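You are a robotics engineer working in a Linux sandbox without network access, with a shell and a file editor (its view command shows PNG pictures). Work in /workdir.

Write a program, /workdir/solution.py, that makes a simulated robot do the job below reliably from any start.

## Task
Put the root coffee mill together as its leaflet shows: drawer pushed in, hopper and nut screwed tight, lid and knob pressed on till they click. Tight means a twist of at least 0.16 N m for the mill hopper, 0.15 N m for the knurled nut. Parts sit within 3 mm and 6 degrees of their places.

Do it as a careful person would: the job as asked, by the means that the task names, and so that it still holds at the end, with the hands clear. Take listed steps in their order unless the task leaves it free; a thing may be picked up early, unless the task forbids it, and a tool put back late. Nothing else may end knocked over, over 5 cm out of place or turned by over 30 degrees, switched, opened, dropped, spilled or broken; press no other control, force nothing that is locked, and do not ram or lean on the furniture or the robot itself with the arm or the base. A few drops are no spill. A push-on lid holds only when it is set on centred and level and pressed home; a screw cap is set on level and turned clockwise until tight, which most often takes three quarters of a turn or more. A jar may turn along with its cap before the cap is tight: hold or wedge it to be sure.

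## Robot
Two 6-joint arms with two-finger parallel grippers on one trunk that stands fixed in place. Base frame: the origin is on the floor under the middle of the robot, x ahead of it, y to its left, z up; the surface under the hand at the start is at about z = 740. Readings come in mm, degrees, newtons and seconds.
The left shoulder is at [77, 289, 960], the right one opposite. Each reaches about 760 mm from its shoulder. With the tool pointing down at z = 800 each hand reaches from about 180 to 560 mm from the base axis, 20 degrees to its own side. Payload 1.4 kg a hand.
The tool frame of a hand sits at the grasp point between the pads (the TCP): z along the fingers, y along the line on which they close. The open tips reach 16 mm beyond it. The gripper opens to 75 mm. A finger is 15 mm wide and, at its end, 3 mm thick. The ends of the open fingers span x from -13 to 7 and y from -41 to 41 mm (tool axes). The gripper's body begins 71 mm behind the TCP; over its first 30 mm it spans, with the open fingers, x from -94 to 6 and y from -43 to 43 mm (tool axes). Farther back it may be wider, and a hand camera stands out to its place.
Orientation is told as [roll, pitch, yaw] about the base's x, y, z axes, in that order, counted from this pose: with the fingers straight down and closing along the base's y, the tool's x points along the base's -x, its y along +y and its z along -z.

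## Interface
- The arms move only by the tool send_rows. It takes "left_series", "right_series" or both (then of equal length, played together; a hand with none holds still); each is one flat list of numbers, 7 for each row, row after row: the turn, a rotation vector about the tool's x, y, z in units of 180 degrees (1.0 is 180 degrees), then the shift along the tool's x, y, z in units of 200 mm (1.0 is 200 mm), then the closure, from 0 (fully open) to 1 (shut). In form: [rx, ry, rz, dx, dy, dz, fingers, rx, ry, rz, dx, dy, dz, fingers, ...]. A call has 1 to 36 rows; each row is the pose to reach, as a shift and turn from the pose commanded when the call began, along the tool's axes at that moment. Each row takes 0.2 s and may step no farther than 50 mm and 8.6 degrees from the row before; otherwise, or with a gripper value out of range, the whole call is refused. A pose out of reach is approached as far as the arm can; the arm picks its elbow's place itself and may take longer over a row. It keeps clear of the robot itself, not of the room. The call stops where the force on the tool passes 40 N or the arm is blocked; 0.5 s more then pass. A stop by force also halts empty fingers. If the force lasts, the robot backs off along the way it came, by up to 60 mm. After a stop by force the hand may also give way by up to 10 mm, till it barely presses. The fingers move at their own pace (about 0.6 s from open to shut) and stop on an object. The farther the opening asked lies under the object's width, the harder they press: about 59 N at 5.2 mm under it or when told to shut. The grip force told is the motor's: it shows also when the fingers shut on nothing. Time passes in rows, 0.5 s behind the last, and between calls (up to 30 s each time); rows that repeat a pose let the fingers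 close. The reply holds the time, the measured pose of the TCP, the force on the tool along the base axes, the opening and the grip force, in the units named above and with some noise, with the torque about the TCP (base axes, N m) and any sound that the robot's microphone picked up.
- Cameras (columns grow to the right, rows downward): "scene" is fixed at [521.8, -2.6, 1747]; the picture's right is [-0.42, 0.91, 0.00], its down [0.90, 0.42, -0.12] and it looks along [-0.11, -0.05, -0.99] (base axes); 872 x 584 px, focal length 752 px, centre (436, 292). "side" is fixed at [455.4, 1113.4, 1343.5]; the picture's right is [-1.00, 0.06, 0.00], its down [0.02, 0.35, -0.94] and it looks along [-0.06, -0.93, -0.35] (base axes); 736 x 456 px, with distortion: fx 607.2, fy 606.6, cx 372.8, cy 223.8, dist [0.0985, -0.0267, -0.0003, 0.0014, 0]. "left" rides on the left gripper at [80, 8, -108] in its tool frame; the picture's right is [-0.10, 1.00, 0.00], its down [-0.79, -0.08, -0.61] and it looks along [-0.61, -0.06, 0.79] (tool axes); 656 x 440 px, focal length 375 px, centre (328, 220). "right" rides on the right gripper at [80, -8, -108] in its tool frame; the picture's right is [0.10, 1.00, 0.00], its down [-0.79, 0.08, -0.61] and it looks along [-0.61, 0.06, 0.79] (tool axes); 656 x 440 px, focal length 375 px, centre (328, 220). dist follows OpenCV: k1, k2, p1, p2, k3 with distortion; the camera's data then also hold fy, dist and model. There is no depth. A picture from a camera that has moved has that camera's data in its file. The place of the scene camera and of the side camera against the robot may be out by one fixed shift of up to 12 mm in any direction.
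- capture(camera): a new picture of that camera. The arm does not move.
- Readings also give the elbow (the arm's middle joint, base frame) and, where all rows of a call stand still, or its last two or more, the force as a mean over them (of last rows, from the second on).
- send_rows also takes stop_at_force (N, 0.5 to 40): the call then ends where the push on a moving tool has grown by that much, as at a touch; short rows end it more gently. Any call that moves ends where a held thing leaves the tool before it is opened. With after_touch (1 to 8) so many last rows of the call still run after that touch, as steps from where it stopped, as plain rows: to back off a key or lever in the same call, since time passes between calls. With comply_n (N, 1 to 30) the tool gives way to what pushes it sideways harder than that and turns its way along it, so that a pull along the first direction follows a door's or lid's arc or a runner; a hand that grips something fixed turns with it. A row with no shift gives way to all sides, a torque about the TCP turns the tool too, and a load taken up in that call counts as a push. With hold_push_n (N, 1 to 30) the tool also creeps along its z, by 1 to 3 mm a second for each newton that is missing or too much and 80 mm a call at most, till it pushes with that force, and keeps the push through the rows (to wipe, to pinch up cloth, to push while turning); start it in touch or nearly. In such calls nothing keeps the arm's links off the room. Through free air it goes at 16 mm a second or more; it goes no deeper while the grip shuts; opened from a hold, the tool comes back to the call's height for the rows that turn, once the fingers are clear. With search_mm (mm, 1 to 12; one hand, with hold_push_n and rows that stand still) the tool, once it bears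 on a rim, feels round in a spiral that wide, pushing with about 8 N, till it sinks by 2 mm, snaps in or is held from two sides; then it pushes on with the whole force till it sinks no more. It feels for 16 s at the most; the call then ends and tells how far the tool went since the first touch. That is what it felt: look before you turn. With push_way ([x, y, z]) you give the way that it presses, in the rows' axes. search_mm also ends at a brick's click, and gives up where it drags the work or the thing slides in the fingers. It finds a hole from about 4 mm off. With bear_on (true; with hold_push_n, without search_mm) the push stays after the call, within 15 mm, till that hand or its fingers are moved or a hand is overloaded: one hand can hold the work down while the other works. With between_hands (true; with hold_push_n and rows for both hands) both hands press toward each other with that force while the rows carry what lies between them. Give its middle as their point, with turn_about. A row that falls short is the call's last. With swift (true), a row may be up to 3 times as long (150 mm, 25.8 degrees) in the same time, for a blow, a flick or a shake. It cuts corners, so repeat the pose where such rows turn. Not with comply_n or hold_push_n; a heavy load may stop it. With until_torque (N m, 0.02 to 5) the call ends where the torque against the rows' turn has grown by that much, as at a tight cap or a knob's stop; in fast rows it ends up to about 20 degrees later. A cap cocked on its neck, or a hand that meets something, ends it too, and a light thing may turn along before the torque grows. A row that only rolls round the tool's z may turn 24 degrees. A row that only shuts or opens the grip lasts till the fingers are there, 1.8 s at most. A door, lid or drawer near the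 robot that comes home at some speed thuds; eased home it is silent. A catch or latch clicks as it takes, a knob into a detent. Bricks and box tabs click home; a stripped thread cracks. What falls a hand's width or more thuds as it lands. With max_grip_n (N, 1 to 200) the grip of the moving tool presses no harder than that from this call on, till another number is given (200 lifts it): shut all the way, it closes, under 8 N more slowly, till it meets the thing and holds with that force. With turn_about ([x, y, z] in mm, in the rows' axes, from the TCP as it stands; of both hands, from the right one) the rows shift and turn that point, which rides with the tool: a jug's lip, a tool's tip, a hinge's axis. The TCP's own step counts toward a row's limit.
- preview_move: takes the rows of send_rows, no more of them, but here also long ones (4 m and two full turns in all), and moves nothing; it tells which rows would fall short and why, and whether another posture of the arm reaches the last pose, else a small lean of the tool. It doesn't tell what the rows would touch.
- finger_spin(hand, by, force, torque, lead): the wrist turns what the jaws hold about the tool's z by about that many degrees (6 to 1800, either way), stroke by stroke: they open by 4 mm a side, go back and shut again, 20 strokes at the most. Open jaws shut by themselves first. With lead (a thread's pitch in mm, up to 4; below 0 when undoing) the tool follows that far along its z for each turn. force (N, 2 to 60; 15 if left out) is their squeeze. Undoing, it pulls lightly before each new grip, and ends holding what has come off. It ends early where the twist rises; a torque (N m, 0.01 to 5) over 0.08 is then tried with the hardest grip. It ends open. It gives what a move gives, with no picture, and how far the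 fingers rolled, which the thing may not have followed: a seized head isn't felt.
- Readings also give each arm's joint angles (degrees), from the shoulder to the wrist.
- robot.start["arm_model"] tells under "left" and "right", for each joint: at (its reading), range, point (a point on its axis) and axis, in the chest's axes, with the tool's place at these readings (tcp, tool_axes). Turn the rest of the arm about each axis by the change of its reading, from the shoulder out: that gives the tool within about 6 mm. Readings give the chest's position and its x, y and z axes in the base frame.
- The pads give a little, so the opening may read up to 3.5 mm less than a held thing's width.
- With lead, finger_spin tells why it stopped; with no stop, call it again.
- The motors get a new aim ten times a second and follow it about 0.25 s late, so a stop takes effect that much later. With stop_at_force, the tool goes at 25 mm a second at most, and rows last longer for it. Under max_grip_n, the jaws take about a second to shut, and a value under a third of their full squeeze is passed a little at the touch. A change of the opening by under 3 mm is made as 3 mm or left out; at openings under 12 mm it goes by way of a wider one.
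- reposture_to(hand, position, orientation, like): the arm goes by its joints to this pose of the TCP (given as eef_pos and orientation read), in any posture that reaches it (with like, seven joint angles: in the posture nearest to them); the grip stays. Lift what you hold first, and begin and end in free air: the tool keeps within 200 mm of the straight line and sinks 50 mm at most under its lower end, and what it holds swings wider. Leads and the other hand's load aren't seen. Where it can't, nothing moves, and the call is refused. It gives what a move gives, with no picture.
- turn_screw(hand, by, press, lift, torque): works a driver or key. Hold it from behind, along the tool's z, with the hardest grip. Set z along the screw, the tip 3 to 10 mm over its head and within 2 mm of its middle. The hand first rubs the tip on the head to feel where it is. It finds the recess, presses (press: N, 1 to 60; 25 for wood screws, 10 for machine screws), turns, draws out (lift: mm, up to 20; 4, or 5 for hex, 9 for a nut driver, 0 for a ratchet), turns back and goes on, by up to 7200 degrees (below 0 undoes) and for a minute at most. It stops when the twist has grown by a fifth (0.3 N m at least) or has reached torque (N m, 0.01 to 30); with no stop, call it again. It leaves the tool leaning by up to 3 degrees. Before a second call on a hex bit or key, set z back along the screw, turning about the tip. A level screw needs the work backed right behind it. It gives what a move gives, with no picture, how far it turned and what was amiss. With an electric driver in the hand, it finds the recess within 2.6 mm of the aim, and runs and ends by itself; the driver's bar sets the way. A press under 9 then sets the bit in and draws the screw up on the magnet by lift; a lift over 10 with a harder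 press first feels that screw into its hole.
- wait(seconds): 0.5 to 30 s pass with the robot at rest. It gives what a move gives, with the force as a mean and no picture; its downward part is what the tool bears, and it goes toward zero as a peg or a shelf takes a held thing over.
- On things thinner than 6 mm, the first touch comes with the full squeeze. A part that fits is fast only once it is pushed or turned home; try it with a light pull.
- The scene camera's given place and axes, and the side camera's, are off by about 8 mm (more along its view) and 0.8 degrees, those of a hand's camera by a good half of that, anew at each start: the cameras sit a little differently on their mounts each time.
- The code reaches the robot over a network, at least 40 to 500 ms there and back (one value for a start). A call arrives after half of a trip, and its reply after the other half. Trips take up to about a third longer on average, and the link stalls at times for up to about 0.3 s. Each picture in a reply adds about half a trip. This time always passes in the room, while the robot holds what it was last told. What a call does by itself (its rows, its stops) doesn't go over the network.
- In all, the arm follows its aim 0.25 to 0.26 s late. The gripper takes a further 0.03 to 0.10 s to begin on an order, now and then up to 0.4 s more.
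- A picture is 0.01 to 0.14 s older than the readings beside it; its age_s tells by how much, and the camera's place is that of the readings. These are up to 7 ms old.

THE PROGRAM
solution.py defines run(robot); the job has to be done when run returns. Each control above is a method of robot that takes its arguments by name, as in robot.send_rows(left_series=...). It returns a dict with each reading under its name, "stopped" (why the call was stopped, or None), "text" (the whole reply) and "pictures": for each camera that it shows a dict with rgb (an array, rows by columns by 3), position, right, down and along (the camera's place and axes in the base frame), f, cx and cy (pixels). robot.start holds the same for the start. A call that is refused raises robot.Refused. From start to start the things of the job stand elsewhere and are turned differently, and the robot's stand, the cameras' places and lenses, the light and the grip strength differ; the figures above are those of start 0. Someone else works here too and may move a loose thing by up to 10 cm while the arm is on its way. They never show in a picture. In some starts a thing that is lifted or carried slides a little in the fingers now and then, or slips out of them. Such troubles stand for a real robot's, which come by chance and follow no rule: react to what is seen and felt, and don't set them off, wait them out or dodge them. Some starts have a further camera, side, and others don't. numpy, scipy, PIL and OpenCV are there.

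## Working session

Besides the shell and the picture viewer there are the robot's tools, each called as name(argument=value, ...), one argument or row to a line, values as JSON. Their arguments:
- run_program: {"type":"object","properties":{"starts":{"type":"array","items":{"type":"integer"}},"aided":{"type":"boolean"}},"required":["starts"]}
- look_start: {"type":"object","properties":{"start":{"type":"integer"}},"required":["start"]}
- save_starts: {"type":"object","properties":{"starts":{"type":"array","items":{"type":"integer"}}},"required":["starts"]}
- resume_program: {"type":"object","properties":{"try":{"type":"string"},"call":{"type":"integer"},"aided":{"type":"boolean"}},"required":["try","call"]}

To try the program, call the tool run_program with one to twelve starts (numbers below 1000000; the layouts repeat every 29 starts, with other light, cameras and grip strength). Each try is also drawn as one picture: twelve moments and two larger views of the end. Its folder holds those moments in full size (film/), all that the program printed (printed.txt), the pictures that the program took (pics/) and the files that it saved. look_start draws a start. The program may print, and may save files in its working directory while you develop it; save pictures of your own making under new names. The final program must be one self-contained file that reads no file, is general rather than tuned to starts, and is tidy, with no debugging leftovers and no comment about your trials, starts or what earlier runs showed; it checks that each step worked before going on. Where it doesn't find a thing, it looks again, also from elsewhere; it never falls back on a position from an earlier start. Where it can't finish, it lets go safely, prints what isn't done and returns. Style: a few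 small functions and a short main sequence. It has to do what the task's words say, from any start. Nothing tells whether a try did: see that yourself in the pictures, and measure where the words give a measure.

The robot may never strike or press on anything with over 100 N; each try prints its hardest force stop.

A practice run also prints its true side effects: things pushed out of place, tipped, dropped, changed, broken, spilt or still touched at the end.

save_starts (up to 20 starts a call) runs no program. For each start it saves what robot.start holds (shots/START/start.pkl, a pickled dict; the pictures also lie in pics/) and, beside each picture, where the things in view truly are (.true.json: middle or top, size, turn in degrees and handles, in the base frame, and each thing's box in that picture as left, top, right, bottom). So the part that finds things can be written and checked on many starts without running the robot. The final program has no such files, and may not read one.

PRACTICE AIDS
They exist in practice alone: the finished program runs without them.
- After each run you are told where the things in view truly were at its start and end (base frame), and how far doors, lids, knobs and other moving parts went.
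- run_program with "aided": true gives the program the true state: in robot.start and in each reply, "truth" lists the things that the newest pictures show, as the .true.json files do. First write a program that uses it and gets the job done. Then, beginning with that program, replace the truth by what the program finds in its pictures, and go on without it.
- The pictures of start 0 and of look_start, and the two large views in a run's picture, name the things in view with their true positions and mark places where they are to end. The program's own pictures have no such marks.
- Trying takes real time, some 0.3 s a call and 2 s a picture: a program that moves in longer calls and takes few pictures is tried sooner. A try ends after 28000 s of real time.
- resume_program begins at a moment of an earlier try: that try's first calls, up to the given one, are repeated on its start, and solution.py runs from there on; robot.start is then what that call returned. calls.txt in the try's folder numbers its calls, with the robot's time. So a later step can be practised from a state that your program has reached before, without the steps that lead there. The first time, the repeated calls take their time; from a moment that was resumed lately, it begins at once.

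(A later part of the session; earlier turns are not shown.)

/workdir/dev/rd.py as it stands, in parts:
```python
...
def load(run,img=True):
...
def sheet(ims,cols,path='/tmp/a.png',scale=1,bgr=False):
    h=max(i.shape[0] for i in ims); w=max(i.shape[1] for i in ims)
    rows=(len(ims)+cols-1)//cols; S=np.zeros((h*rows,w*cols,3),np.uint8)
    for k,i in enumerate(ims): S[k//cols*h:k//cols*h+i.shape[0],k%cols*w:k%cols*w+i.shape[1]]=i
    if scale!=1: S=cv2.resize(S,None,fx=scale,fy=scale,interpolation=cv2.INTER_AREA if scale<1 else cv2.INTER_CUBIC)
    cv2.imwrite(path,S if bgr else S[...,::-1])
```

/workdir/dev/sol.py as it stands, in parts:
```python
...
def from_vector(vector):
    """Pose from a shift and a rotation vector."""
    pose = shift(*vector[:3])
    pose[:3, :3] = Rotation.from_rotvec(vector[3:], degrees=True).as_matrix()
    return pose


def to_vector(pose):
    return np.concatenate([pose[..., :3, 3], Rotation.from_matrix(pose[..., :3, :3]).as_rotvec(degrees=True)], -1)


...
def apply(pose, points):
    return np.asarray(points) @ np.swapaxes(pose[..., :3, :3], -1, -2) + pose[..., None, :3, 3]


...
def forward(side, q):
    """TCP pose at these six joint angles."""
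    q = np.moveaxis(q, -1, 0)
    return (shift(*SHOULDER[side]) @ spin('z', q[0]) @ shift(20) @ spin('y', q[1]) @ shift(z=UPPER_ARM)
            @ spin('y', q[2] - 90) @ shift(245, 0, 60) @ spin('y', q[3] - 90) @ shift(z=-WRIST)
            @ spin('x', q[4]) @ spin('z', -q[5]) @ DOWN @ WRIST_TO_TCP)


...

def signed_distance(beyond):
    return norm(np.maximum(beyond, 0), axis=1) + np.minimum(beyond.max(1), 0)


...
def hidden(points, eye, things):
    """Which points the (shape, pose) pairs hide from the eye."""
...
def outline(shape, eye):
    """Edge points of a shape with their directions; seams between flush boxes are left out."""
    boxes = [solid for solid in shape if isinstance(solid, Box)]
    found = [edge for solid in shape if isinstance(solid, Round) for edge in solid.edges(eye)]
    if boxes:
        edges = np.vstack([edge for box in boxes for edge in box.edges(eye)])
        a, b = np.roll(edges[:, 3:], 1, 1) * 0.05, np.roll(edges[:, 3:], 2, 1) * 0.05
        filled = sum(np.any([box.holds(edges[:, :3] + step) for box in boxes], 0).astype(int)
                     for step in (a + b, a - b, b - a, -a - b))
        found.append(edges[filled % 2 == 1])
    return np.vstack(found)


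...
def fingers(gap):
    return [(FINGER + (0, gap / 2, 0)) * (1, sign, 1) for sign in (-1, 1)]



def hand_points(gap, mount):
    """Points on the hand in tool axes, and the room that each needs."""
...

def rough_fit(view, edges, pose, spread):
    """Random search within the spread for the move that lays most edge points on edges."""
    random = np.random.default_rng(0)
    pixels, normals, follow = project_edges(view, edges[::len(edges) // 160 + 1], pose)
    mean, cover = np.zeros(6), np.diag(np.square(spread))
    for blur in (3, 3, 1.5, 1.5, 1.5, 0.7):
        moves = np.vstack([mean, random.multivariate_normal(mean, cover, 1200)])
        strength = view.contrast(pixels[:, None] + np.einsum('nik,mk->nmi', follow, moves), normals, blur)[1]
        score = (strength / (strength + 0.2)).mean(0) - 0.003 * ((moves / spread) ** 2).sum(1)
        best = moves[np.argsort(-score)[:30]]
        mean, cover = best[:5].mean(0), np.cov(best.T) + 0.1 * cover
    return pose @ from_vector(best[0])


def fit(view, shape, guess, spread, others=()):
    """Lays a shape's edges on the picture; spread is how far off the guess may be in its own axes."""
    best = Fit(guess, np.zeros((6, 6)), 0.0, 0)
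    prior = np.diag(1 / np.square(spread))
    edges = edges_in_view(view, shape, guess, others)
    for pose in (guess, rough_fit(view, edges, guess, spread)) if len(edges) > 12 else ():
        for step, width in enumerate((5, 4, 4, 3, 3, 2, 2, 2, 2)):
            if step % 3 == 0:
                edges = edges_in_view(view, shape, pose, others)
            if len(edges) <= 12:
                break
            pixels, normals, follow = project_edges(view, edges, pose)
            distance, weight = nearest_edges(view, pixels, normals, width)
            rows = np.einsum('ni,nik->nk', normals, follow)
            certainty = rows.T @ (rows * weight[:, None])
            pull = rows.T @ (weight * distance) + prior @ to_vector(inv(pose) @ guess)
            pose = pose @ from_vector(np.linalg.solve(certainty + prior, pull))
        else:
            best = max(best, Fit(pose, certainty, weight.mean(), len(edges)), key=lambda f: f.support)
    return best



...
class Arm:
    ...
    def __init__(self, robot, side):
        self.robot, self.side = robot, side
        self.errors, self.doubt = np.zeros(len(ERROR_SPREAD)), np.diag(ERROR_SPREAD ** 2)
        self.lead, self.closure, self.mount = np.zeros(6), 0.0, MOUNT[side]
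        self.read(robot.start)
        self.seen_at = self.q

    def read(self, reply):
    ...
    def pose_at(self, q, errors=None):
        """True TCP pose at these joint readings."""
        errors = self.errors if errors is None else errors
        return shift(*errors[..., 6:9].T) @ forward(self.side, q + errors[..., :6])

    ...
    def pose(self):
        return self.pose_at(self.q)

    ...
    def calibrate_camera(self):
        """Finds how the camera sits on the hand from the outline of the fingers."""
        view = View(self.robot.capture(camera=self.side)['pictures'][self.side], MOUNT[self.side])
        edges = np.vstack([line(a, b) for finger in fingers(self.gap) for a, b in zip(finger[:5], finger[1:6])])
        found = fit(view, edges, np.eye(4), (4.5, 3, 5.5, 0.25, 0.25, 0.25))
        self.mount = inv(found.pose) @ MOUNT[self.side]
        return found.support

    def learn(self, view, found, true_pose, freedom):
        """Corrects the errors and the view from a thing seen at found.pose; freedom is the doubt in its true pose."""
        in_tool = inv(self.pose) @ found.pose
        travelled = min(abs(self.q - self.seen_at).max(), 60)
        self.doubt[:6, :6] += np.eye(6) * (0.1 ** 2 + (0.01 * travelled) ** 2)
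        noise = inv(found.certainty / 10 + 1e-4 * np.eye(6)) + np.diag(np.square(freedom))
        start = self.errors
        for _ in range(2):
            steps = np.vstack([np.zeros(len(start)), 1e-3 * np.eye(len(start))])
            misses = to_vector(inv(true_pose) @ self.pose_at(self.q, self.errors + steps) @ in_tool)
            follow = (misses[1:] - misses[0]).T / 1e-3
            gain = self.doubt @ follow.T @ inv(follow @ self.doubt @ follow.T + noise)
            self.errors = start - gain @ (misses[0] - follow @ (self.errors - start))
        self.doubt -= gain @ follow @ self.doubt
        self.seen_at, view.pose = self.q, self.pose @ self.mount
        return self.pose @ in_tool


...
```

```bash
cd /workdir; cat src/5_bench.py src/6_plan.py; cat dev/build.sh dev/log.py dev/rd.py
```

```text
# ---------------------------------------------------------------- what is where

PERIOD = {'drawer': 360, 'spindle': 90, 'crank': 360}
MILL_FROM_ABOVE = BODY[:1] + LUGS + BODY[1:]
SPINDLE_IN_BLOCK = BLOCK + [Round('steel', (30, 105), (5, 4))]
SURE = 0.45


def find_leaflet(view, mill):
    """The big bright sheet that leans back behind the mill."""
    light = cv2.GaussianBlur(np.log(view.rgb.mean(2) + 6), (0, 0), 1)
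    bright = (light > np.median(light[view.colours()['table'] > 0.8]) + 0.35).astype(np.float32)
    bright = cv2.GaussianBlur(bright, (0, 0), 3) - 0.4
    sheet = np.array([(0, y, z) for y in range(-200, 201, 25) for z in range(10, 320, 30)])
    border = np.array([(0, y, -14) for y in range(-200, 201, 10)]
                      + [(0, y, z) for y in (-224, 224) for z in range(10, 320, 15)])
    best = mill @ shift(-200)
    for step, count in ((20, 12), (5, 3)):
        offsets = step * np.arange(-count, count + 1)
        x, y, yaw = (grid.ravel() for grid in np.meshgrid(offsets, offsets, step * np.arange(-4, 5) / 4))
        poses = best @ shift(x, y) @ spin('z', yaw)
        inside, outside = (view.sample(bright, view.pixels(apply(poses @ LEAFLET_LEAN, points))).mean(1)
                           for points in (sheet, border))
        best = poses[np.argmax(inside - 0.5 * outside)]
    return best @ LEAFLET_LEAN


class Bench:
    """Poses of the mill, of its parts and of what stands around them."""

    def __init__(self, view):
        score, mill = search(view, MILL_FROM_ABOVE, (480, 0), 560, 180)[0]
        if score < 0.3:
            raise Trouble('the mill was not found')
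        self.mill = mill if mill[:2, 0] @ mill[:2, 3] < 0 else mill @ spin('z', 180)
        self.leaflet = find_leaflet(view, self.mill)
        self.loose, self.fitted, self.block, self.overview = {}, {}, None, view

    def things(self, without=()):
        """(shape, pose) of everything that is known, by name."""
        things = {name: (SHAPES[name], pose) for name, pose in {**self.loose, **self.fitted}.items()}
        things.update(mill=(BODY + LUGS, self.mill), leaflet=(LEAFLET, self.leaflet), shelf=(SHELF, np.eye(4)))
        if self.block is not None:
            things['block'] = BLOCK, self.block
        return {name: thing for name, thing in things.items() if name not in without}

    def distances(self, points, without=()):
        """How far points are from each thing, up to 30 mm."""
        flat, result = points.reshape(-1, 3), {}
        for name, (shape, pose) in self.things(without).items():
            corners = apply(pose, corners_of(shape))
            near = np.flatnonzero(flat[:, 2] < corners[:, 2].max() + 30)
            near = near[((flat[near] > corners.min(0) - 30) & (flat[near] < corners.max(0) + 30)).all(1)]
            local, distance = apply(inv(pose), flat[near]), np.full(len(flat), 30.0)
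            distance[near] = np.min([distance[near]] + [solid.distance(local) for solid in shape], 0)
            result[name] = distance.reshape(points.shape[:-1])
        return result

    def room(self, poses, hand, without=()):
        """Spare room between the hand at these TCP poses and each thing."""
        points, needed = hand
        points = apply(poses, points)
        distances = {**self.distances(points, without), 'table': np.where(needed > 1, points[..., 2] - TABLE, 30)}
        return {name: (distance - needed).min(-1) for name, distance in distances.items()}

    def bare_spots(self):
        """Places on the table around the mill, each with the radius that is bare there."""
        steps = np.arange(-400, 401, 4.0)
        grid = np.dstack([*np.meshgrid(self.mill[0, 3] + steps, self.mill[1, 3] + steps), np.full((201, 201), TABLE)])
        table = self.overview.sample(self.overview.colours()['table'], self.overview.pixels(grid))
        bare = cv2.morphologyEx((table > 0.4).astype(np.uint8), cv2.MORPH_CLOSE, np.ones((3, 3)))
        radius = 4 * cv2.distanceTransform(np.pad(bare, 1), cv2.DIST_L2, 3)[1:-1, 1:-1]
        return grid[::6, ::6].reshape(-1, 3), radius[::6, ::6].ravel()

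    def survey(self, view, names):
        """Looks for these loose parts; the likeliest finds claim their pixels first."""
        claimed = np.zeros_like(view.blind)
        for name, (shape, pose) in self.things([*names, 'shelf', 'leaflet']).items():
            if name != 'block' or 'spindle' not in names:
                paint(view, shape, pose, claimed)
        shapes = {name: SPINDLE_IN_BLOCK if name == 'spindle' else SHAPES[name] for name in names}
        finds = [(score, name, pose) for name, shape in shapes.items()
                 for score, pose in search(view, shape, self.mill[:2, 3], 440, PERIOD.get(name, 0), claimed)]
        found = {}
        for score, name, pose in sorted(finds, key=lambda find: -find[0]):
            drawn = np.zeros_like(claimed)
            paint(view, shapes[name], pose, drawn)
            if score > SURE and name not in found and (claimed[drawn > 0] > 0).mean() < 0.4:
                found[name] = score
                claimed |= drawn
                self.put(name, pose)
        return found

    def put(self, name, pose):
        self.loose[name] = pose
        if name == 'spindle':
            self.block, self.loose[name] = pose, pose @ shift(z=2)


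# ---------------------------------------------------------------- choosing grips and ways

HEADINGS = tuple(range(0, 360, 15))
# Leans of the hand as (pitch about its closing line, tilt of that line).
LEANS = np.array([(pitch, 0) for pitch in np.arange(-30, 61, 7.5)])
TIGHT_LEANS = np.array([(pitch, tilt) for pitch in np.arange(-35, 63, 2.5) for tilt in (-12, 0, 12)])


@dataclass(frozen=True)
class Hold:
    """Where the finger tips take a part: height over its base, width there, place along its x, usable headings."""
    tip: float
    width: float
    x: float = 0.0
    headings: tuple = HEADINGS
    fits: bool = True    # whether the part can be fitted with this hold, or only moved

    @property
    def opening(self):
        return min(self.width + 14, 75)

    def tool(self, lean, heading):
        """TCP pose in the part's frame, the fingers leaning toward the heading."""
        pitch, tilt = np.moveaxis(lean, -1, 0)
        tip = self.tip + self.opening / 2 * abs(np.sin(np.radians(tilt)))
        corner = np.where(pitch < -10, -8.5, 6), 0, np.where(pitch < -10, 13.5, 16)
        ahead = np.where(pitch < -10, -3, 5 - pitch / 9)
        return (shift(self.x, 0, tip) @ spin('z', heading) @ spin('x', tilt) @ shift(-ahead) @ spin('y', -pitch)
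                @ DOWN @ inv(shift(*corner)))


HOLDS = {'drawer': [Hold(10, 58, 28.7, (0, 180)), Hold(25.5, 6, 28.7, (90, 270)), Hold(18, 4, -47, (90, 270), False),
                    Hold(16, 50, -33, (0, 180), False)],
         'spindle': [Hold(55, 12)], 'burr': [Hold(7, 38)], 'hopper': [Hold(22, 58), Hold(35, 58, fits=False)],
         'lid': [Hold(10.5, 26)], 'spacer': [Hold(1.5, 22)], 'nut': [Hold(2, 25)], 'knob': [Hold(11, 24)],
         'crank': [Hold(1, 20, 0, (0, 180)), Hold(9.5, 6, 65.5, (90, 270), False)]}
# Where each part is let go in the mill's frame, and from how far it comes in.
SEATS = {'drawer': (shift(48, 0, 9), (60, 0, 0)), 'spindle': (shift(z=63), (0, 0, 32)),
         'burr': (shift(z=83), (0, 0, 90)), 'hopper': (shift(z=80), (0, 0, 93)), 'lid': (shift(z=125), (0, 0, 48)),
         'spacer': (shift(z=143), (0, 0, 30)), 'crank': (upright(0, 0, 152, 90), (0, 0, 21)),
         'nut': (shift(z=160), (0, 0, 14)), 'knob': (shift(0, 65.5, 160), (0, 0, 24))}
IN_THE_WAY, DETOUR = 8.0, 2.5


@dataclass
class Carry:
    """One way to take a part and put it down; blockers are the loose parts that are in its way."""
    cost: float = np.inf
    arm: Arm = None
    hold: Hold = None
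    lean: np.ndarray = None
    heading: float = 0.0
    goal: np.ndarray = None
    blockers: list = field(default_factory=list)

    @property
    def tool(self):
        return self.hold.tool(self.lean, self.heading)


def cheapest(carries):
    return min(carries, key=lambda carry: carry.cost, default=Carry())


def raised(arm, pose, heights):
    """Joint angles with a pose lifted by these heights, drawn in where the arm is too short."""
    outward = pose[:2, 3] - SHOULDER[arm.side][:2]
    pull = -np.outer(outward / norm(outward), np.arange(0, 300, 3))
    q = arm.joints_for(shift(*pull, np.array(heights)[:, None]) @ pose)
    elbow = np.clip(arm.joints_for(pose)[2] - 0.1, JOINT_LOW[2], 30)
    return np.clip(q[np.arange(len(q)), (q[..., 2] >= elbow).argmax(1)], JOINT_LOW, JOINT_HIGH)


class Planner:
    """Rates grips and ways by the arms' reach and the room around the hand."""

    def __init__(self, bench, arms):
        self.bench, self.arms = bench, arms

    def rate(self, name, hold, leans, pose, way):
        """Cost of holding a part at a pose and along a way from it, and its blockers, by arm, lean and heading."""
        tools = pose @ hold.tool(leans[:, None], np.array(hold.headings))
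        poses = shift(*np.outer(way, (0, 0.5, 1)))[:, None, None] @ tools
        costs, blockers = [], []
        for arm in self.arms:
            q = arm.joints_for(poses)
            reach = room_to_limits(q).min(0)
            cost = ((abs(leans) @ (1 / 30, 1 / 5) + (leans[:, 0] < 0))[:, None] + (q[0, ..., 4] / 70) ** 2
                    + (q[0, ..., 5] / 110) ** 2 + 3 * np.maximum(1 - reach / 25, 0) ** 2)
            cost[reach < 1] = np.inf
            blockers.append({})
            hand = hand_points(hold.opening, arm.mount)
            for thing, found in self.bench.room(poses[:, reach >= 1], hand, [name]).items():
                room = np.full(cost.shape, 30.0)
                room[reach >= 1] = found.min(0)
                cramped = 2 * np.maximum(1 - room / 8, 0) ** 2
                if thing in self.bench.loose and thing != 'spindle':
                    blockers[-1][thing] = room < 0
                    cost += np.where(room < 0, IN_THE_WAY, cramped)
                else:
                    cost += np.where(room < -3, np.inf, cramped * (thing not in self.bench.fitted or room < 0))
            costs.append(cost)
        return np.array(costs), blockers

    def rate_on_table(self, name, hold, leans, pose):
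        return self.rate(name, hold, leans, pose, (0, 0, 22 if name == 'spindle' else 3))

    def rate_at_seat(self, name, goal):
        """Ratings at the seat for the holds that can fit the part; a steep hand sees the seat best."""
        way = self.bench.mill[:3, :3] @ SEATS[name][1]
        ratings = {hold: self.rate(name, hold, LEANS, goal, way) for hold in HOLDS[name] if hold.fits}
        return {hold: (cost + abs(LEANS[:, :1]) / 30, blockers) for hold, (cost, blockers) in ratings.items()}

    def join(self, name, hold, leans, taking, putting, goal):
        """The cheapest carry; a part may arrive turned by any of its symmetries."""
        turn = np.subtract.outer(hold.headings, hold.headings)
        cost = taking[0][..., :, None] + putting[0][..., None, :] + np.where(turn % PERIOD.get(name, 15), np.inf, 0)
        arm, lean, take, put = np.unravel_index(cost.argmin(), cost.shape)
        blockers = [thing for found, heading in ((taking[1][arm], take), (putting[1][arm], put))
                    for thing in found if found[thing][lean, heading]]
        return Carry(cost.min(), self.arms[arm], hold, leans[lean], hold.headings[take],
                     goal @ spin('z', -turn[take, put]), blockers)

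    def direct(self, name, pose, goal, seating):
        return cheapest(self.join(name, hold, LEANS, self.rate_on_table(name, hold, LEANS, pose), rating, goal)
                        for hold, rating in seating.items())

    def free_spots(self, name, keep_free):
        """Poses on bare table for a part, the handiest first."""
        bench, corners = self.bench, corners_of(SHAPES[name])
        middle = (corners[:, 0].min() + corners[:, 0].max()) / 2
        size = norm(corners[:, :2] - (middle, 0), axis=1).max()
        spots, bare = bench.bare_spots()
        room = np.min(list(bench.distances(spots[:, None] + circle(size, 5, count=8)[:, :3], [name]).values()), (0, 2))
        free = norm(spots[:, None, :2] - keep_free[:, :2], axis=2).min(1, initial=1e3)
        spots = spots[(bare > size + 10) & (room > 18) & (free > size + 15)]
        reach = np.min([norm(spots[:, :2] - SHOULDER[arm.side][:2], axis=1) for arm in self.arms], 0)
        order = np.argsort(abs(reach - 380) + 0.5 * norm(spots - bench.loose[name][:3, 3], axis=1))
        yaws = np.arange(0, 360, 30) if name in PERIOD else np.zeros(1)
        return [upright(*spot, yaw=yaws) @ shift(-middle) for spot in spots[order[::len(order) // 50 + 1]]]

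    def aside(self, name, goal, seating, keep_free):
        """The best carry to a bare spot, counting the later way from there to the seat."""
        takings = []
        for hold in HOLDS[name]:
            cost = self.rate_on_table(name, hold, TIGHT_LEANS, self.bench.loose[name])[0].min((0, 2))
            leans = TIGHT_LEANS[[i for i in np.argsort(cost)[:12] if cost[i] < np.inf]]
            if len(leans):
                takings.append((hold, leans, self.rate_on_table(name, hold, leans, self.bench.loose[name])))
        best = Carry()
        for count, poses in enumerate(self.free_spots(name, keep_free) if takings else ()):
            for pose in poses:
                later = min(self.direct(name, pose, goal, seating).cost, 30) + DETOUR
                for hold, leans, taking in takings if later < best.cost else ():
                    carry = self.join(name, hold, leans, taking, self.rate_on_table(name, hold, leans, pose), pose)
                    carry.cost += later
                    best = cheapest([best, carry])
            if count > 10 and best.cost < count:
                break
        return best

    def route(self, arm, goal, load, without=()):
        """Joint path up, across and down to a pose, as low as leaves room; load are the held part's points."""
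        points, needed = hand_points(arm.gap, arm.mount)
        hand = np.vstack([points, load]), np.r_[needed, np.ones(len(load))]
        ends, best = (arm.pose, goal), (-np.inf, None)
        for level in max(end[2, 3] for end in ends) + np.arange(0, 281, 20):
            up, down = (raised(arm, end, np.linspace(0, level - end[2, 3], 6)) for end in ends)
            path = np.vstack([up[1:-1], np.linspace(up[-1], down[-1], 30), down[-2::-1]])
            poses = arm.pose_at(np.vstack([arm.q, path]))
            room = np.min([*self.bench.room(poses, hand, without).values(),
                           apply(poses, hand[0])[..., 2].min(1) - TABLE - 30], 0)
            gone = np.r_[0, np.cumsum(step_sizes(poses) @ (1, 2))]
            wanted = np.minimum(np.minimum(room[0] + 0.12 * gone, room[-1] + 0.12 * (gone[-1] - gone)), 18)
            best = max(best, ((room - wanted).min(), path), key=lambda option: option[0])
            if best[0] > -2:
                break
        return best[1]

    def viewpoint(self, arm, target, distance, turn=0):
        """The steepest pose from which the hand camera sees a point well, or None."""
        heading = bearing(target - SHOULDER[arm.side]) + turn
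        poses = spin('z', heading) @ spin('y', -np.arange(-10, 60, 2.5)) @ DOWN
        poses = shift(*(target - apply(poses @ arm.mount, [(0, -0.22 * distance, distance)])[:, 0]).T) @ poses
        room = np.min(list(self.bench.room(poses, hand_points(75, arm.mount)).values()), 0)
        good = (room > 25) & (room_to_limits(arm.joints_for(poses)) > 5) & (poses[:, 2, 3] > TABLE + 90)
        return poses[good.argmax()] if good.any() else None
#!/bin/bash
# usage: build.sh [extra files appended]
cd /workdir; cat src/[1-9]*.py > dev/sol.py; cp dev/sol.py solution.py
for f in "$@"; do cat $f >> solution.py; done
python3 -c "import ast;ast.parse(open('/workdir/solution.py').read())"


import pickle as _pk, time as _time
class _Log:
    def __init__(s, robot):
        s._r = robot; s.start = robot.start; s.Refused = robot.Refused; s.n = 0
        s._f = open('log.pkl', 'wb'); s._put('start', {}, robot.start)
    def _put(s, name, kw, out):
        o = dict(out)
        o['pictures'] = {c: {k: (v if k != 'rgb' else cv2.imencode('.png', np.ascontiguousarray(v[..., ::-1]))[1].tobytes()) for k, v in p.items()} for c, p in out.get('pictures', {}).items()}
        _pk.dump((name, kw, o), s._f); s._f.flush()
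    def __getattr__(s, name):
        fn = getattr(s._r, name)
        def call(**kw):
            out = fn(**kw); s.n += 1; s._put(name, kw, out); return out
        return call
_run = run
def run(robot):
    return _run(_Log(robot))
import pickle,cv2,numpy as np,glob
np.set_printoptions(precision=2,suppress=True,linewidth=170)
def load(run,img=True):
    p=glob.glob(f'/workdir/runs/{run:03d}_*')[0] if isinstance(run,int) else run
    f=open(p+'/log.pkl','rb'); L=[]
    while True:
        try: n,kw,o=pickle.load(f)
        except EOFError: break
        for c,pc in o.get('pictures',{}).items():
            if img: pc['rgb']=np.ascontiguousarray(cv2.imdecode(np.frombuffer(pc['rgb'],np.uint8),1)[...,::-1])
        L.append((n,kw,o))
    return L
def sheet(ims,cols,path='/tmp/a.png',scale=1,bgr=False):
    h=max(i.shape[0] for i in ims); w=max(i.shape[1] for i in ims)
    rows=(len(ims)+cols-1)//cols; S=np.zeros((h*rows,w*cols,3),np.uint8)
    for k,i in enumerate(ims): S[k//cols*h:k//cols*h+i.shape[0],k%cols*w:k%cols*w+i.shape[1]]=i
    if scale!=1: S=cv2.resize(S,None,fx=scale,fy=scale,interpolation=cv2.INTER_AREA if scale<1 else cv2.INTER_CUBIC)
    cv2.imwrite(path,S if bgr else S[...,::-1])
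```

View /workdir/start0/pics/000_scene.png

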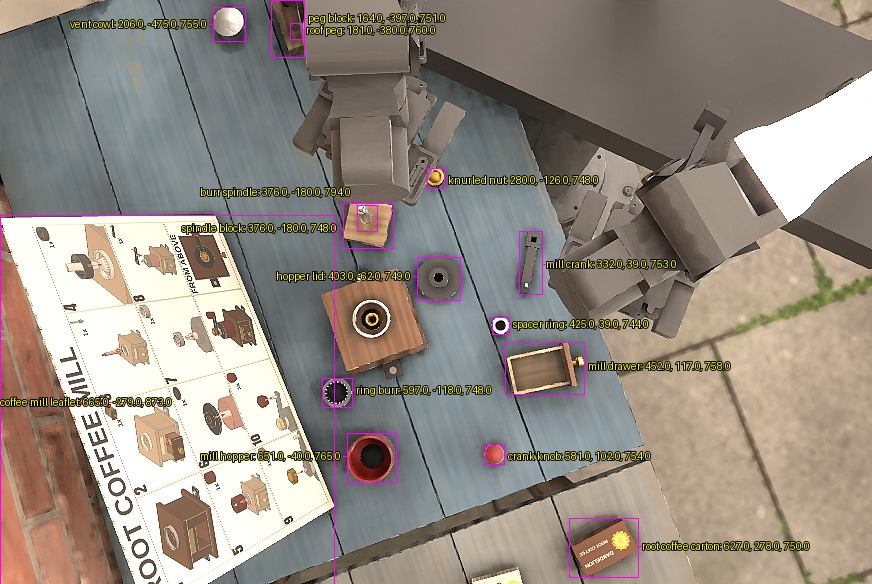

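```bash
cd /workdir; cat dev/tdet.py dev/tplan.py; ls runs; ls runs/009*; cat shots/0/pics/000_scene.true.json | head -60
```

```text
import sys,json,time; sys.path.insert(0,'/workdir/dev')
from sol import *; import rd,pickle
NM={'drawer':'mill drawer','spindle':'burr spindle','burr':'ring burr','hopper':'mill hopper','lid':'hopper lid','spacer':'spacer ring','crank':'mill crank','nut':'knurled nut','knob':'crank knob'}
def tpose(t,n):
    T=upright(*t['centre'][:2],yaw=t['yaw'])
    return T@shift(-32) if n=='crank' else T@spin('z',-90) if n=='drawer' else T
def truth(s):
    T={}
    for c in ('scene','side','left','right'):
        for t in json.load(open(f'/workdir/shots/{s}/pics/000_{c}.true.json'))['things']: T.setdefault(t['name'],t)
    return {n:tpose(T[m],n) for n,m in NM.items()}
if __name__=='__main__':
  for s in map(int,sys.argv[1:]):
    st=pickle.load(open(f'/workdir/shots/{s}/start.pkl','rb')); v=View(st['pictures']['scene']); t0=time.time(); T=truth(s)
    try: b=Bench(v)
    except Trouble as e: print(s,e); continue
    f=b.survey(v,list(SHAPES)); off=np.median([(T[n]-b.loose[n])[:2,3] for n in f],0)
    out=f'{s:2d} off {off.round()} '
    for n in NM:
        if n not in f: out+=f'|{n[:3]} --'; continue
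        e=norm((T[n]-b.loose[n])[:2,3]-off); out+=f'|{n[:3]} {f[n]:.2f} {e:.0f}'+('!!' if e>12 else '')+(f' {wrap(yaw_of(b.loose[n])-yaw_of(T[n]),PERIOD[n]):.0f}' if n in PERIOD else '')
    print(out,f'{time.time()-t0:.0f}s',flush=True)
    b.mill=shift(*off)@b.mill; b.leaflet=shift(*off)@b.leaflet; b.overview.pose=shift(*off)@b.overview.pose
    for n in T: b.put(n,T[n])
    im=st['pictures']['scene']['rgb'].copy(); cv2.polylines(im,[v.pixels(apply(b.leaflet,[(0,-210,0),(0,210,0),(0,210,320),(0,-210,320)])).astype(np.int32)],True,(255,0,255),2); cv2.imwrite(f'/tmp/l{s}.png',im[...,::-1])
    pickle.dump((b.mill,b.leaflet,T,v.pose),open(f'/workdir/shots/{s}/bench.pkl','wb'))
import sys,json,time; sys.path.insert(0,'/workdir/dev')
from sol import *; import rd,pickle,types
f=lambda c:f'{c.arm.side[0]}{c.lean[0]:.0f}'+(f'/{c.lean[1]:.0f}' if c.lean[1] else '')+f':{c.cost:.1f}'+''.join('#'+x[:3] for x in c.blockers) if np.isfinite(c.cost) else 'X'
for s in map(int,sys.argv[1:]):
    st=pickle.load(open(f'/workdir/shots/{s}/start.pkl','rb')); t0=time.time()
    try: mill,leaf,T,vp=pickle.load(open(f'/workdir/shots/{s}/bench.pkl','rb'))
    except: continue
    b=Bench.__new__(Bench); b.mill,b.leaflet,b.loose,b.fitted,b.block,b.overview=mill,leaf,{},{},None,View(st['pictures']['scene'],vp)
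    for n in T: b.put(n,T[n])
    r=types.SimpleNamespace(start=st); P=Planner(b,[Arm(r,'left'),Arm(r,'right')]); out=f'{s:2d}'
    for n in SHAPES:
        goal=mill@SEATS[n][0]; se=P.rate_at_seat(n,goal); c=P.direct(n,b.loose[n],goal,se); o=f'|{n[:3]} '+f(c)
        if n=='drawer' and c.hold: o+=f'h{HOLDS[n].index(c.hold)}'
        lo=min(x[0].min() for x in se.values())
        if lo==np.inf: o+='SEAT'
        elif c.cost>lo+4 and n!='spindle':
            a=P.aside(n,goal,se,np.zeros((0,3))); o+='>'+f(a)
            if a.cost<c.cost: o+=f'h{HOLDS[n].index(a.hold)}>'+f(P.direct(n,a.goal,goal,se))
        if n=='drawer' or c.cost>5: out+=o
        del b.loose[n]; b.fitted[n]=goal@shift(-30) if n=='drawer' else goal@shift(z=-9) if n=='burr' else goal
    print(out,f'{time.time()-t0:.0f}s',flush=True)
003_start0
004_start0
005_start0
006_start0
007_start0
008_start1
008_start12
008_start2
009_start0
calls.txt
film
film.png
pics
printed.txt
solution.py
{"time_s": 0.0, "things": [{"name": "mill drawer", "centre": [452.0, 117.0, 758.0], "size": [58.0, 98.0, 36.0], "yaw": -143.0, "tilt": 0, "foot_top_z": [740.0, 776.0], "box": [505, 342, 584, 394]}, {"name": "burr spindle", "centre": [376.0, -180.0, 794.0], "size": [25.0, 25.0, 103.0], "yaw": -166.0, "tilt": 0, "foot_top_z": [742.0, 845.0], "box": [357, 205, 377, 231]}, {"name": "ring burr", "centre": [597.0, -118.0, 748.0], "size": [38.0, 38.0, 16.0], "yaw": 80.0, "tilt": 0, "foot_top_z": [740.0, 756.0], "box": [322, 378, 352, 407]}, {"name": "spacer ring", "centre": [425.0, 39.0, 744.0], "size": [22.0, 22.0, 9.0], "yaw": -42.0, "tilt": 0, "foot_top_z": [740.0, 749.0], "box": [492, 317, 509, 334]}, {"name": "mill crank", "centre": [332.0, 39.0, 753.0], "size": [84.0, 20.0, 26.0], "yaw": 14.0, "tilt": 0, "foot_top_z": [740.0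, 765.0], "box": [519, 231, 542, 294]}, {"name": "mill hopper", "centre": [651.0, -40.0, 765.0], "size": [58.0, 58.0, 50.0], "yaw": -172.0, "tilt": 0, "foot_top_z": [740.0, 790.0], "box": [347, 433, 396, 483]}, {"name": "hopper lid", "centre": [403.0, -62.0, 749.0], "size": [58.0, 58.0, 18.0], "yaw": -170.0, "tilt": 0, "foot_top_z": [740.0, 758.0], "box": [417, 257, 460, 300]}, {"name": "knurled nut", "centre": [280.0, -126.0, 748.0], "size": [25.0, 25.0, 17.0], "yaw": 88.0, "tilt": 0, "foot_top_z": [740.0, 757.0], "box": [427, 168, 444, 188]}, {"name": "crank knob", "centre": [581.0, 102.0, 754.0], "size": [25.0, 25.0, 29.0], "yaw": -159.0, "tilt": 0, "foot_top_z": [740.0, 769.0], "box": [485, 444, 504, 464]}, {"name": "spindle block", "centre": [376.0, -180.0, 748.0], "size": [56.0, 56.0, 17.0], "yaw": -166.0, "tilt": 0, "foot_top_z": [740.0, 757.0], "box": [343, 203, 393, 248]}, {"name": "roof peg", "centre": [181.0, -380.0, 760.0], "size": [16.0, 16.0, 36.0], "yaw": -135.0, "tilt": 0, "foot_top_z": [742.0, 778.0], "box": [290, 23, 302, 39]}, {"name": "peg block", "centre": [164.0, -397.0, 751.0], "size": [85.0, 40.0, 22.0], "yaw": -135.0, "tilt": 0, "foot_top_z": [740.0, 762.0], "box": [271, 0, 304, 57]}, {"name": "coffee mill leaflet", "centre": [665.0, -279.0, 873.0], "size": [420.0, 193.0, 265.0], "yaw": -131.0, "tilt": 0, "foot_top_z": [740.0, 1005.0], "box": [0, 215, 334, 584]}, {"name": "vent cowl", "centre": [206.0, -475.0, 755.0], "size": [42.0, 42.0, 30.0], "yaw": -135.0, "tilt": 0, "foot_top_z": [740.0, 770.0], "box": [213, 7, 245, 41]}, {"name": "root coffee carton", "centre": [627.0, 278.0, 750.0], "size": [75.0, 42.0, 20.0], "yaw": -38.0, "tilt": 0, "foot_top_z": [740.0, 760.0], "box": [569, 518, 638, 577]}]}
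```

```bash
cd /workdir; cp -r src /tmp/src_v0; python3 - <<'E'
import re
p='src/2_shapes.py'; s=open(p).read()
s=s.replace('''def signed_distance(beyond):''','''@dataclass
class Placed:
    """A whole shape as one solid of a larger shape."""
    shape: list
    pose: np.ndarray

    def hides(self, points, rays):
        return hidden(points, (points + rays)[0], [(self.shape, self.pose)])

    def edges(self, eye):
        edges = outline(self.shape, apply(inv(self.pose), [eye])[0])
        return [np.c_[apply(self.pose, edges[:, :3]), edges[:, 3:] @ self.pose[:3, :3].T]]


def signed_distance(beyond):''')
s=s.replace("found = [edge for solid in shape if isinstance(solid, Round) for edge in solid.edges(eye)]","found = [edge for solid in shape if not isinstance(solid, Box) for edge in solid.edges(eye)]")
s=s.replace("for sign in (-1, 1)]\n\n\n\ndef hand_points","for sign in (-1, 1)]\n\n\ndef hand_points")
open(p,'w').write(s)

p='src/3_vision.py'; s=open(p).read()
s=s.replace('''def rough_fit(view, edges, pose, spread):
    """Random search within the spread for the move that lays most edge points on edges."""''','''def rough_fit(view, edges, pose, doubt):
    """Random search within the doubt for the move that lays most edge points on edges."""''')
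s=s.replace("mean, cover = np.zeros(6), np.diag(np.square(spread))","mean, cover = np.zeros(6), doubt")
s=s.replace("0.003 * ((moves / spread) ** 2).sum(1)","0.003 * (moves @ inv(doubt) * moves).sum(1)")
s=s.replace('''def fit(view, shape, guess, spread, others=()):
    """Lays a shape's edges on the picture; spread is how far off the guess may be in its own axes."""''','''def spread(*sigmas):
    return np.diag(np.square(sigmas, dtype=float))


def fit(view, shape, guess, doubt, others=()):
    """Lays a shape's edges on the picture; doubt is the covariance of the guess in its own axes."""''')
s=s.replace("prior = np.diag(1 / np.square(spread))","prior = inv(doubt)").replace("rough_fit(view, edges, guess, spread)","rough_fit(view, edges, guess, doubt)")
s=s.replace("    return best\n\n","    return best\n")
open(p,'w').write(s)

p='src/4_arm.py'; s=open(p).read()
s=s.replace("(4.5, 3, 5.5, 0.25, 0.25, 0.25))","spread(4.5, 3, 5.5, 0.25, 0.25, 0.25))")
i=s.index("    def learn(")
s=s[:i]+'''    def appearance(self, pose):
        """How a thing at this pose seems to move with each of the arm's errors."""
        moved = self.pose @ inv(self.pose_at(self.q, self.errors + 1e-3 * np.eye(len(self.errors)))) @ pose
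        return to_vector(inv(pose) @ moved).T / 1e-3

    def observe(self, view, shape, pose, freedom, others=(), guess=None, least=0.4):
        """Fits a thing that is at this pose but for its freedom, and corrects the errors, the view and that pose.

        Returns None if the picture does not confirm the thing.
        """
        travelled, self.seen_at = min(abs(self.q - self.seen_at).max(), 60), self.q
        self.doubt[:6, :6] += np.eye(6) * (0.07 ** 2 + (0.01 * travelled) ** 2)
        follow = self.appearance(pose)
        doubt = follow @ self.doubt @ follow.T + freedom
        found = fit(view, shape, pose if guess is None else guess, doubt, others)
        if found.support < least:
            return None
        in_tool, start, offset = inv(self.pose) @ found.pose, self.errors, np.zeros(6)
        noise = inv(found.certainty / 3 + 1e-4 * np.eye(6))
        for _ in range(3):
            follow, now = self.appearance(pose), pose @ from_vector(offset)
            gain = inv(follow @ self.doubt @ follow.T + freedom + noise)
            miss = to_vector(inv(now) @ self.pose @ in_tool) + follow @ (self.errors - start) + offset
            self.errors, offset = start + self.doubt @ follow.T @ gain @ miss, freedom @ gain @ miss
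        self.doubt -= self.doubt @ follow.T @ gain @ follow @ self.doubt
        view.pose = self.pose @ self.mount
        return pose @ from_vector(offset)
'''
s=s.replace("        self.lead, self.closure","        self.lead, self.closure")
open(p,'w').write(s)
E
dev/build.sh; cd dev; python3 -c "
from sol import *
np.set_printoptions(precision=1,suppress=True)
for q in ([75,-10,95,80,0,0],[75,-15,85,80,0,0],[75,-25,95,80,0,0],[80,-20,90,70,0,0]): print(forward('left',np.array(q,float))[:3,3])
"; cat /workdir/runs/009_start0/calls.txt | head -5; python3 - <<'E'
import sys; sys.path.insert(0,'/workdir/dev')
import rd
L=rd.load(9,False); print(L[1][2]['text']); print(L[1][2].keys())
E
```

```text
[ 120.2  524.8 1057.6]
[ 123.   535.1 1125.1]
[ 111.8  493.4 1109.3]
[ 105.2  556.2 1135.9]
1 2.4 s send_rows
2 4.8 s send_rows
3 6.3 s send_rows
4 7.8 s send_rows
5 8.8 s send_rowsTraceback (most recent call last):
  File "<stdin>", line 3, in <module>
  File "/workdir/dev/rd.py", line 5, in load
    f=open(p+'/log.pkl','rb'); L=[]
FileNotFoundError: [Errno 2] No such file or directory: '/workdir/runs/009_start0/log.pkl'
```

```bash
cd /workdir; python3 - <<'E'
import sys; sys.path.insert(0,'/workdir/dev')
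import rd,cv2
ims=[cv2.imread(f'/workdir/shots/{s}/pics/000_side.png') for s in range(0,29,2)]
ims=[i for i in ims if i is not None]
print(len(ims)); rd.sheet(ims[:15],4,scale=0.5,bgr=True)
E
```

```text
15
```

View /tmp/a.png

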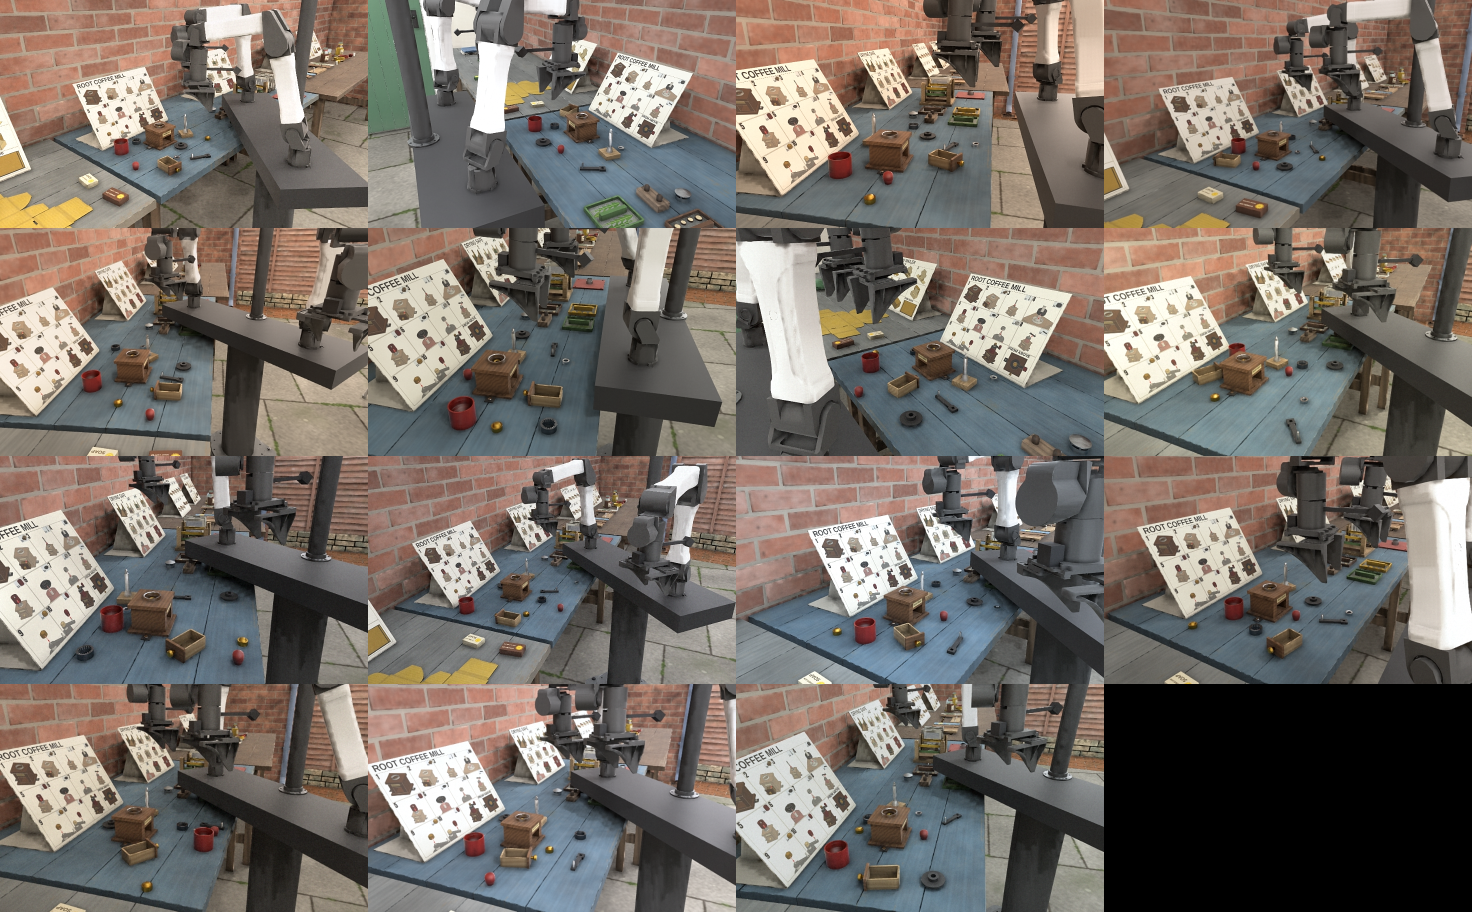

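```bash
cd /workdir; python3 - <<'E'
import sys; sys.path.insert(0,'/workdir/dev')
import rd
L=rd.load(6,False); print(L[1][2]['text']); print(L[1][2].keys())
E
```

```text
t: 1.2
left_eef_pos: [310.7, 113.1, 994.1]
left_orientation: [-0.8, 0.2, -0.7]
left_contact_force: [0.4, 0.4, 0.4]
left_ft_torque: [0.01, -0.04, 0.0]
left_finger_gap: 74.9
left_grip_force: 0.0
left_joint angles: [32.1, 17.0, 0.0, 81.9, 80.9, 89.2, 31.5]
left_elbow: [141.9, 248.1, 1212.0]
right_eef_pos: [297.5, -153.0, 951.7]
right_orientation: [-0.5, 0.1, 0.2]
right_contact_force: [3.7, 2.0, 1.5]
right_ft_torque: [-0.02, 0.08, -0.01]
right_finger_gap: 74.9
right_grip_force: 0.0
right_joint angles: [27.8, 10.5, 0.0, 99.6, 70.2, 90.4, 27.6]
right_elbow: [120.0, -267.8, 1220.0]
right joints allow a turn about the tool's z of: [90.0, -150.0]
chest position: [0.1, -0.2, 960.1]
chest axes: [[1.0, 0.0, 0.0], [0.0, 1.0, 0.0], [0.0, 0.0, 1.0]]
dict_keys(['stopped', 'text', 't', 'left_eef_pos', 'left_orientation', 'left_contact_force', 'left_ft_torque', 'left_finger_gap', 'left_grip_force', 'left_joint angles', 'left_elbow', 'right_eef_pos', 'right_orientation', 'right_contact_force', 'right_ft_torque', 'right_finger_gap', 'right_grip_force', 'right_joint angles', 'right_elbow', "right joints allow a turn about the tool's z of", 'chest position', 'chest axes', 'pictures'])
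```

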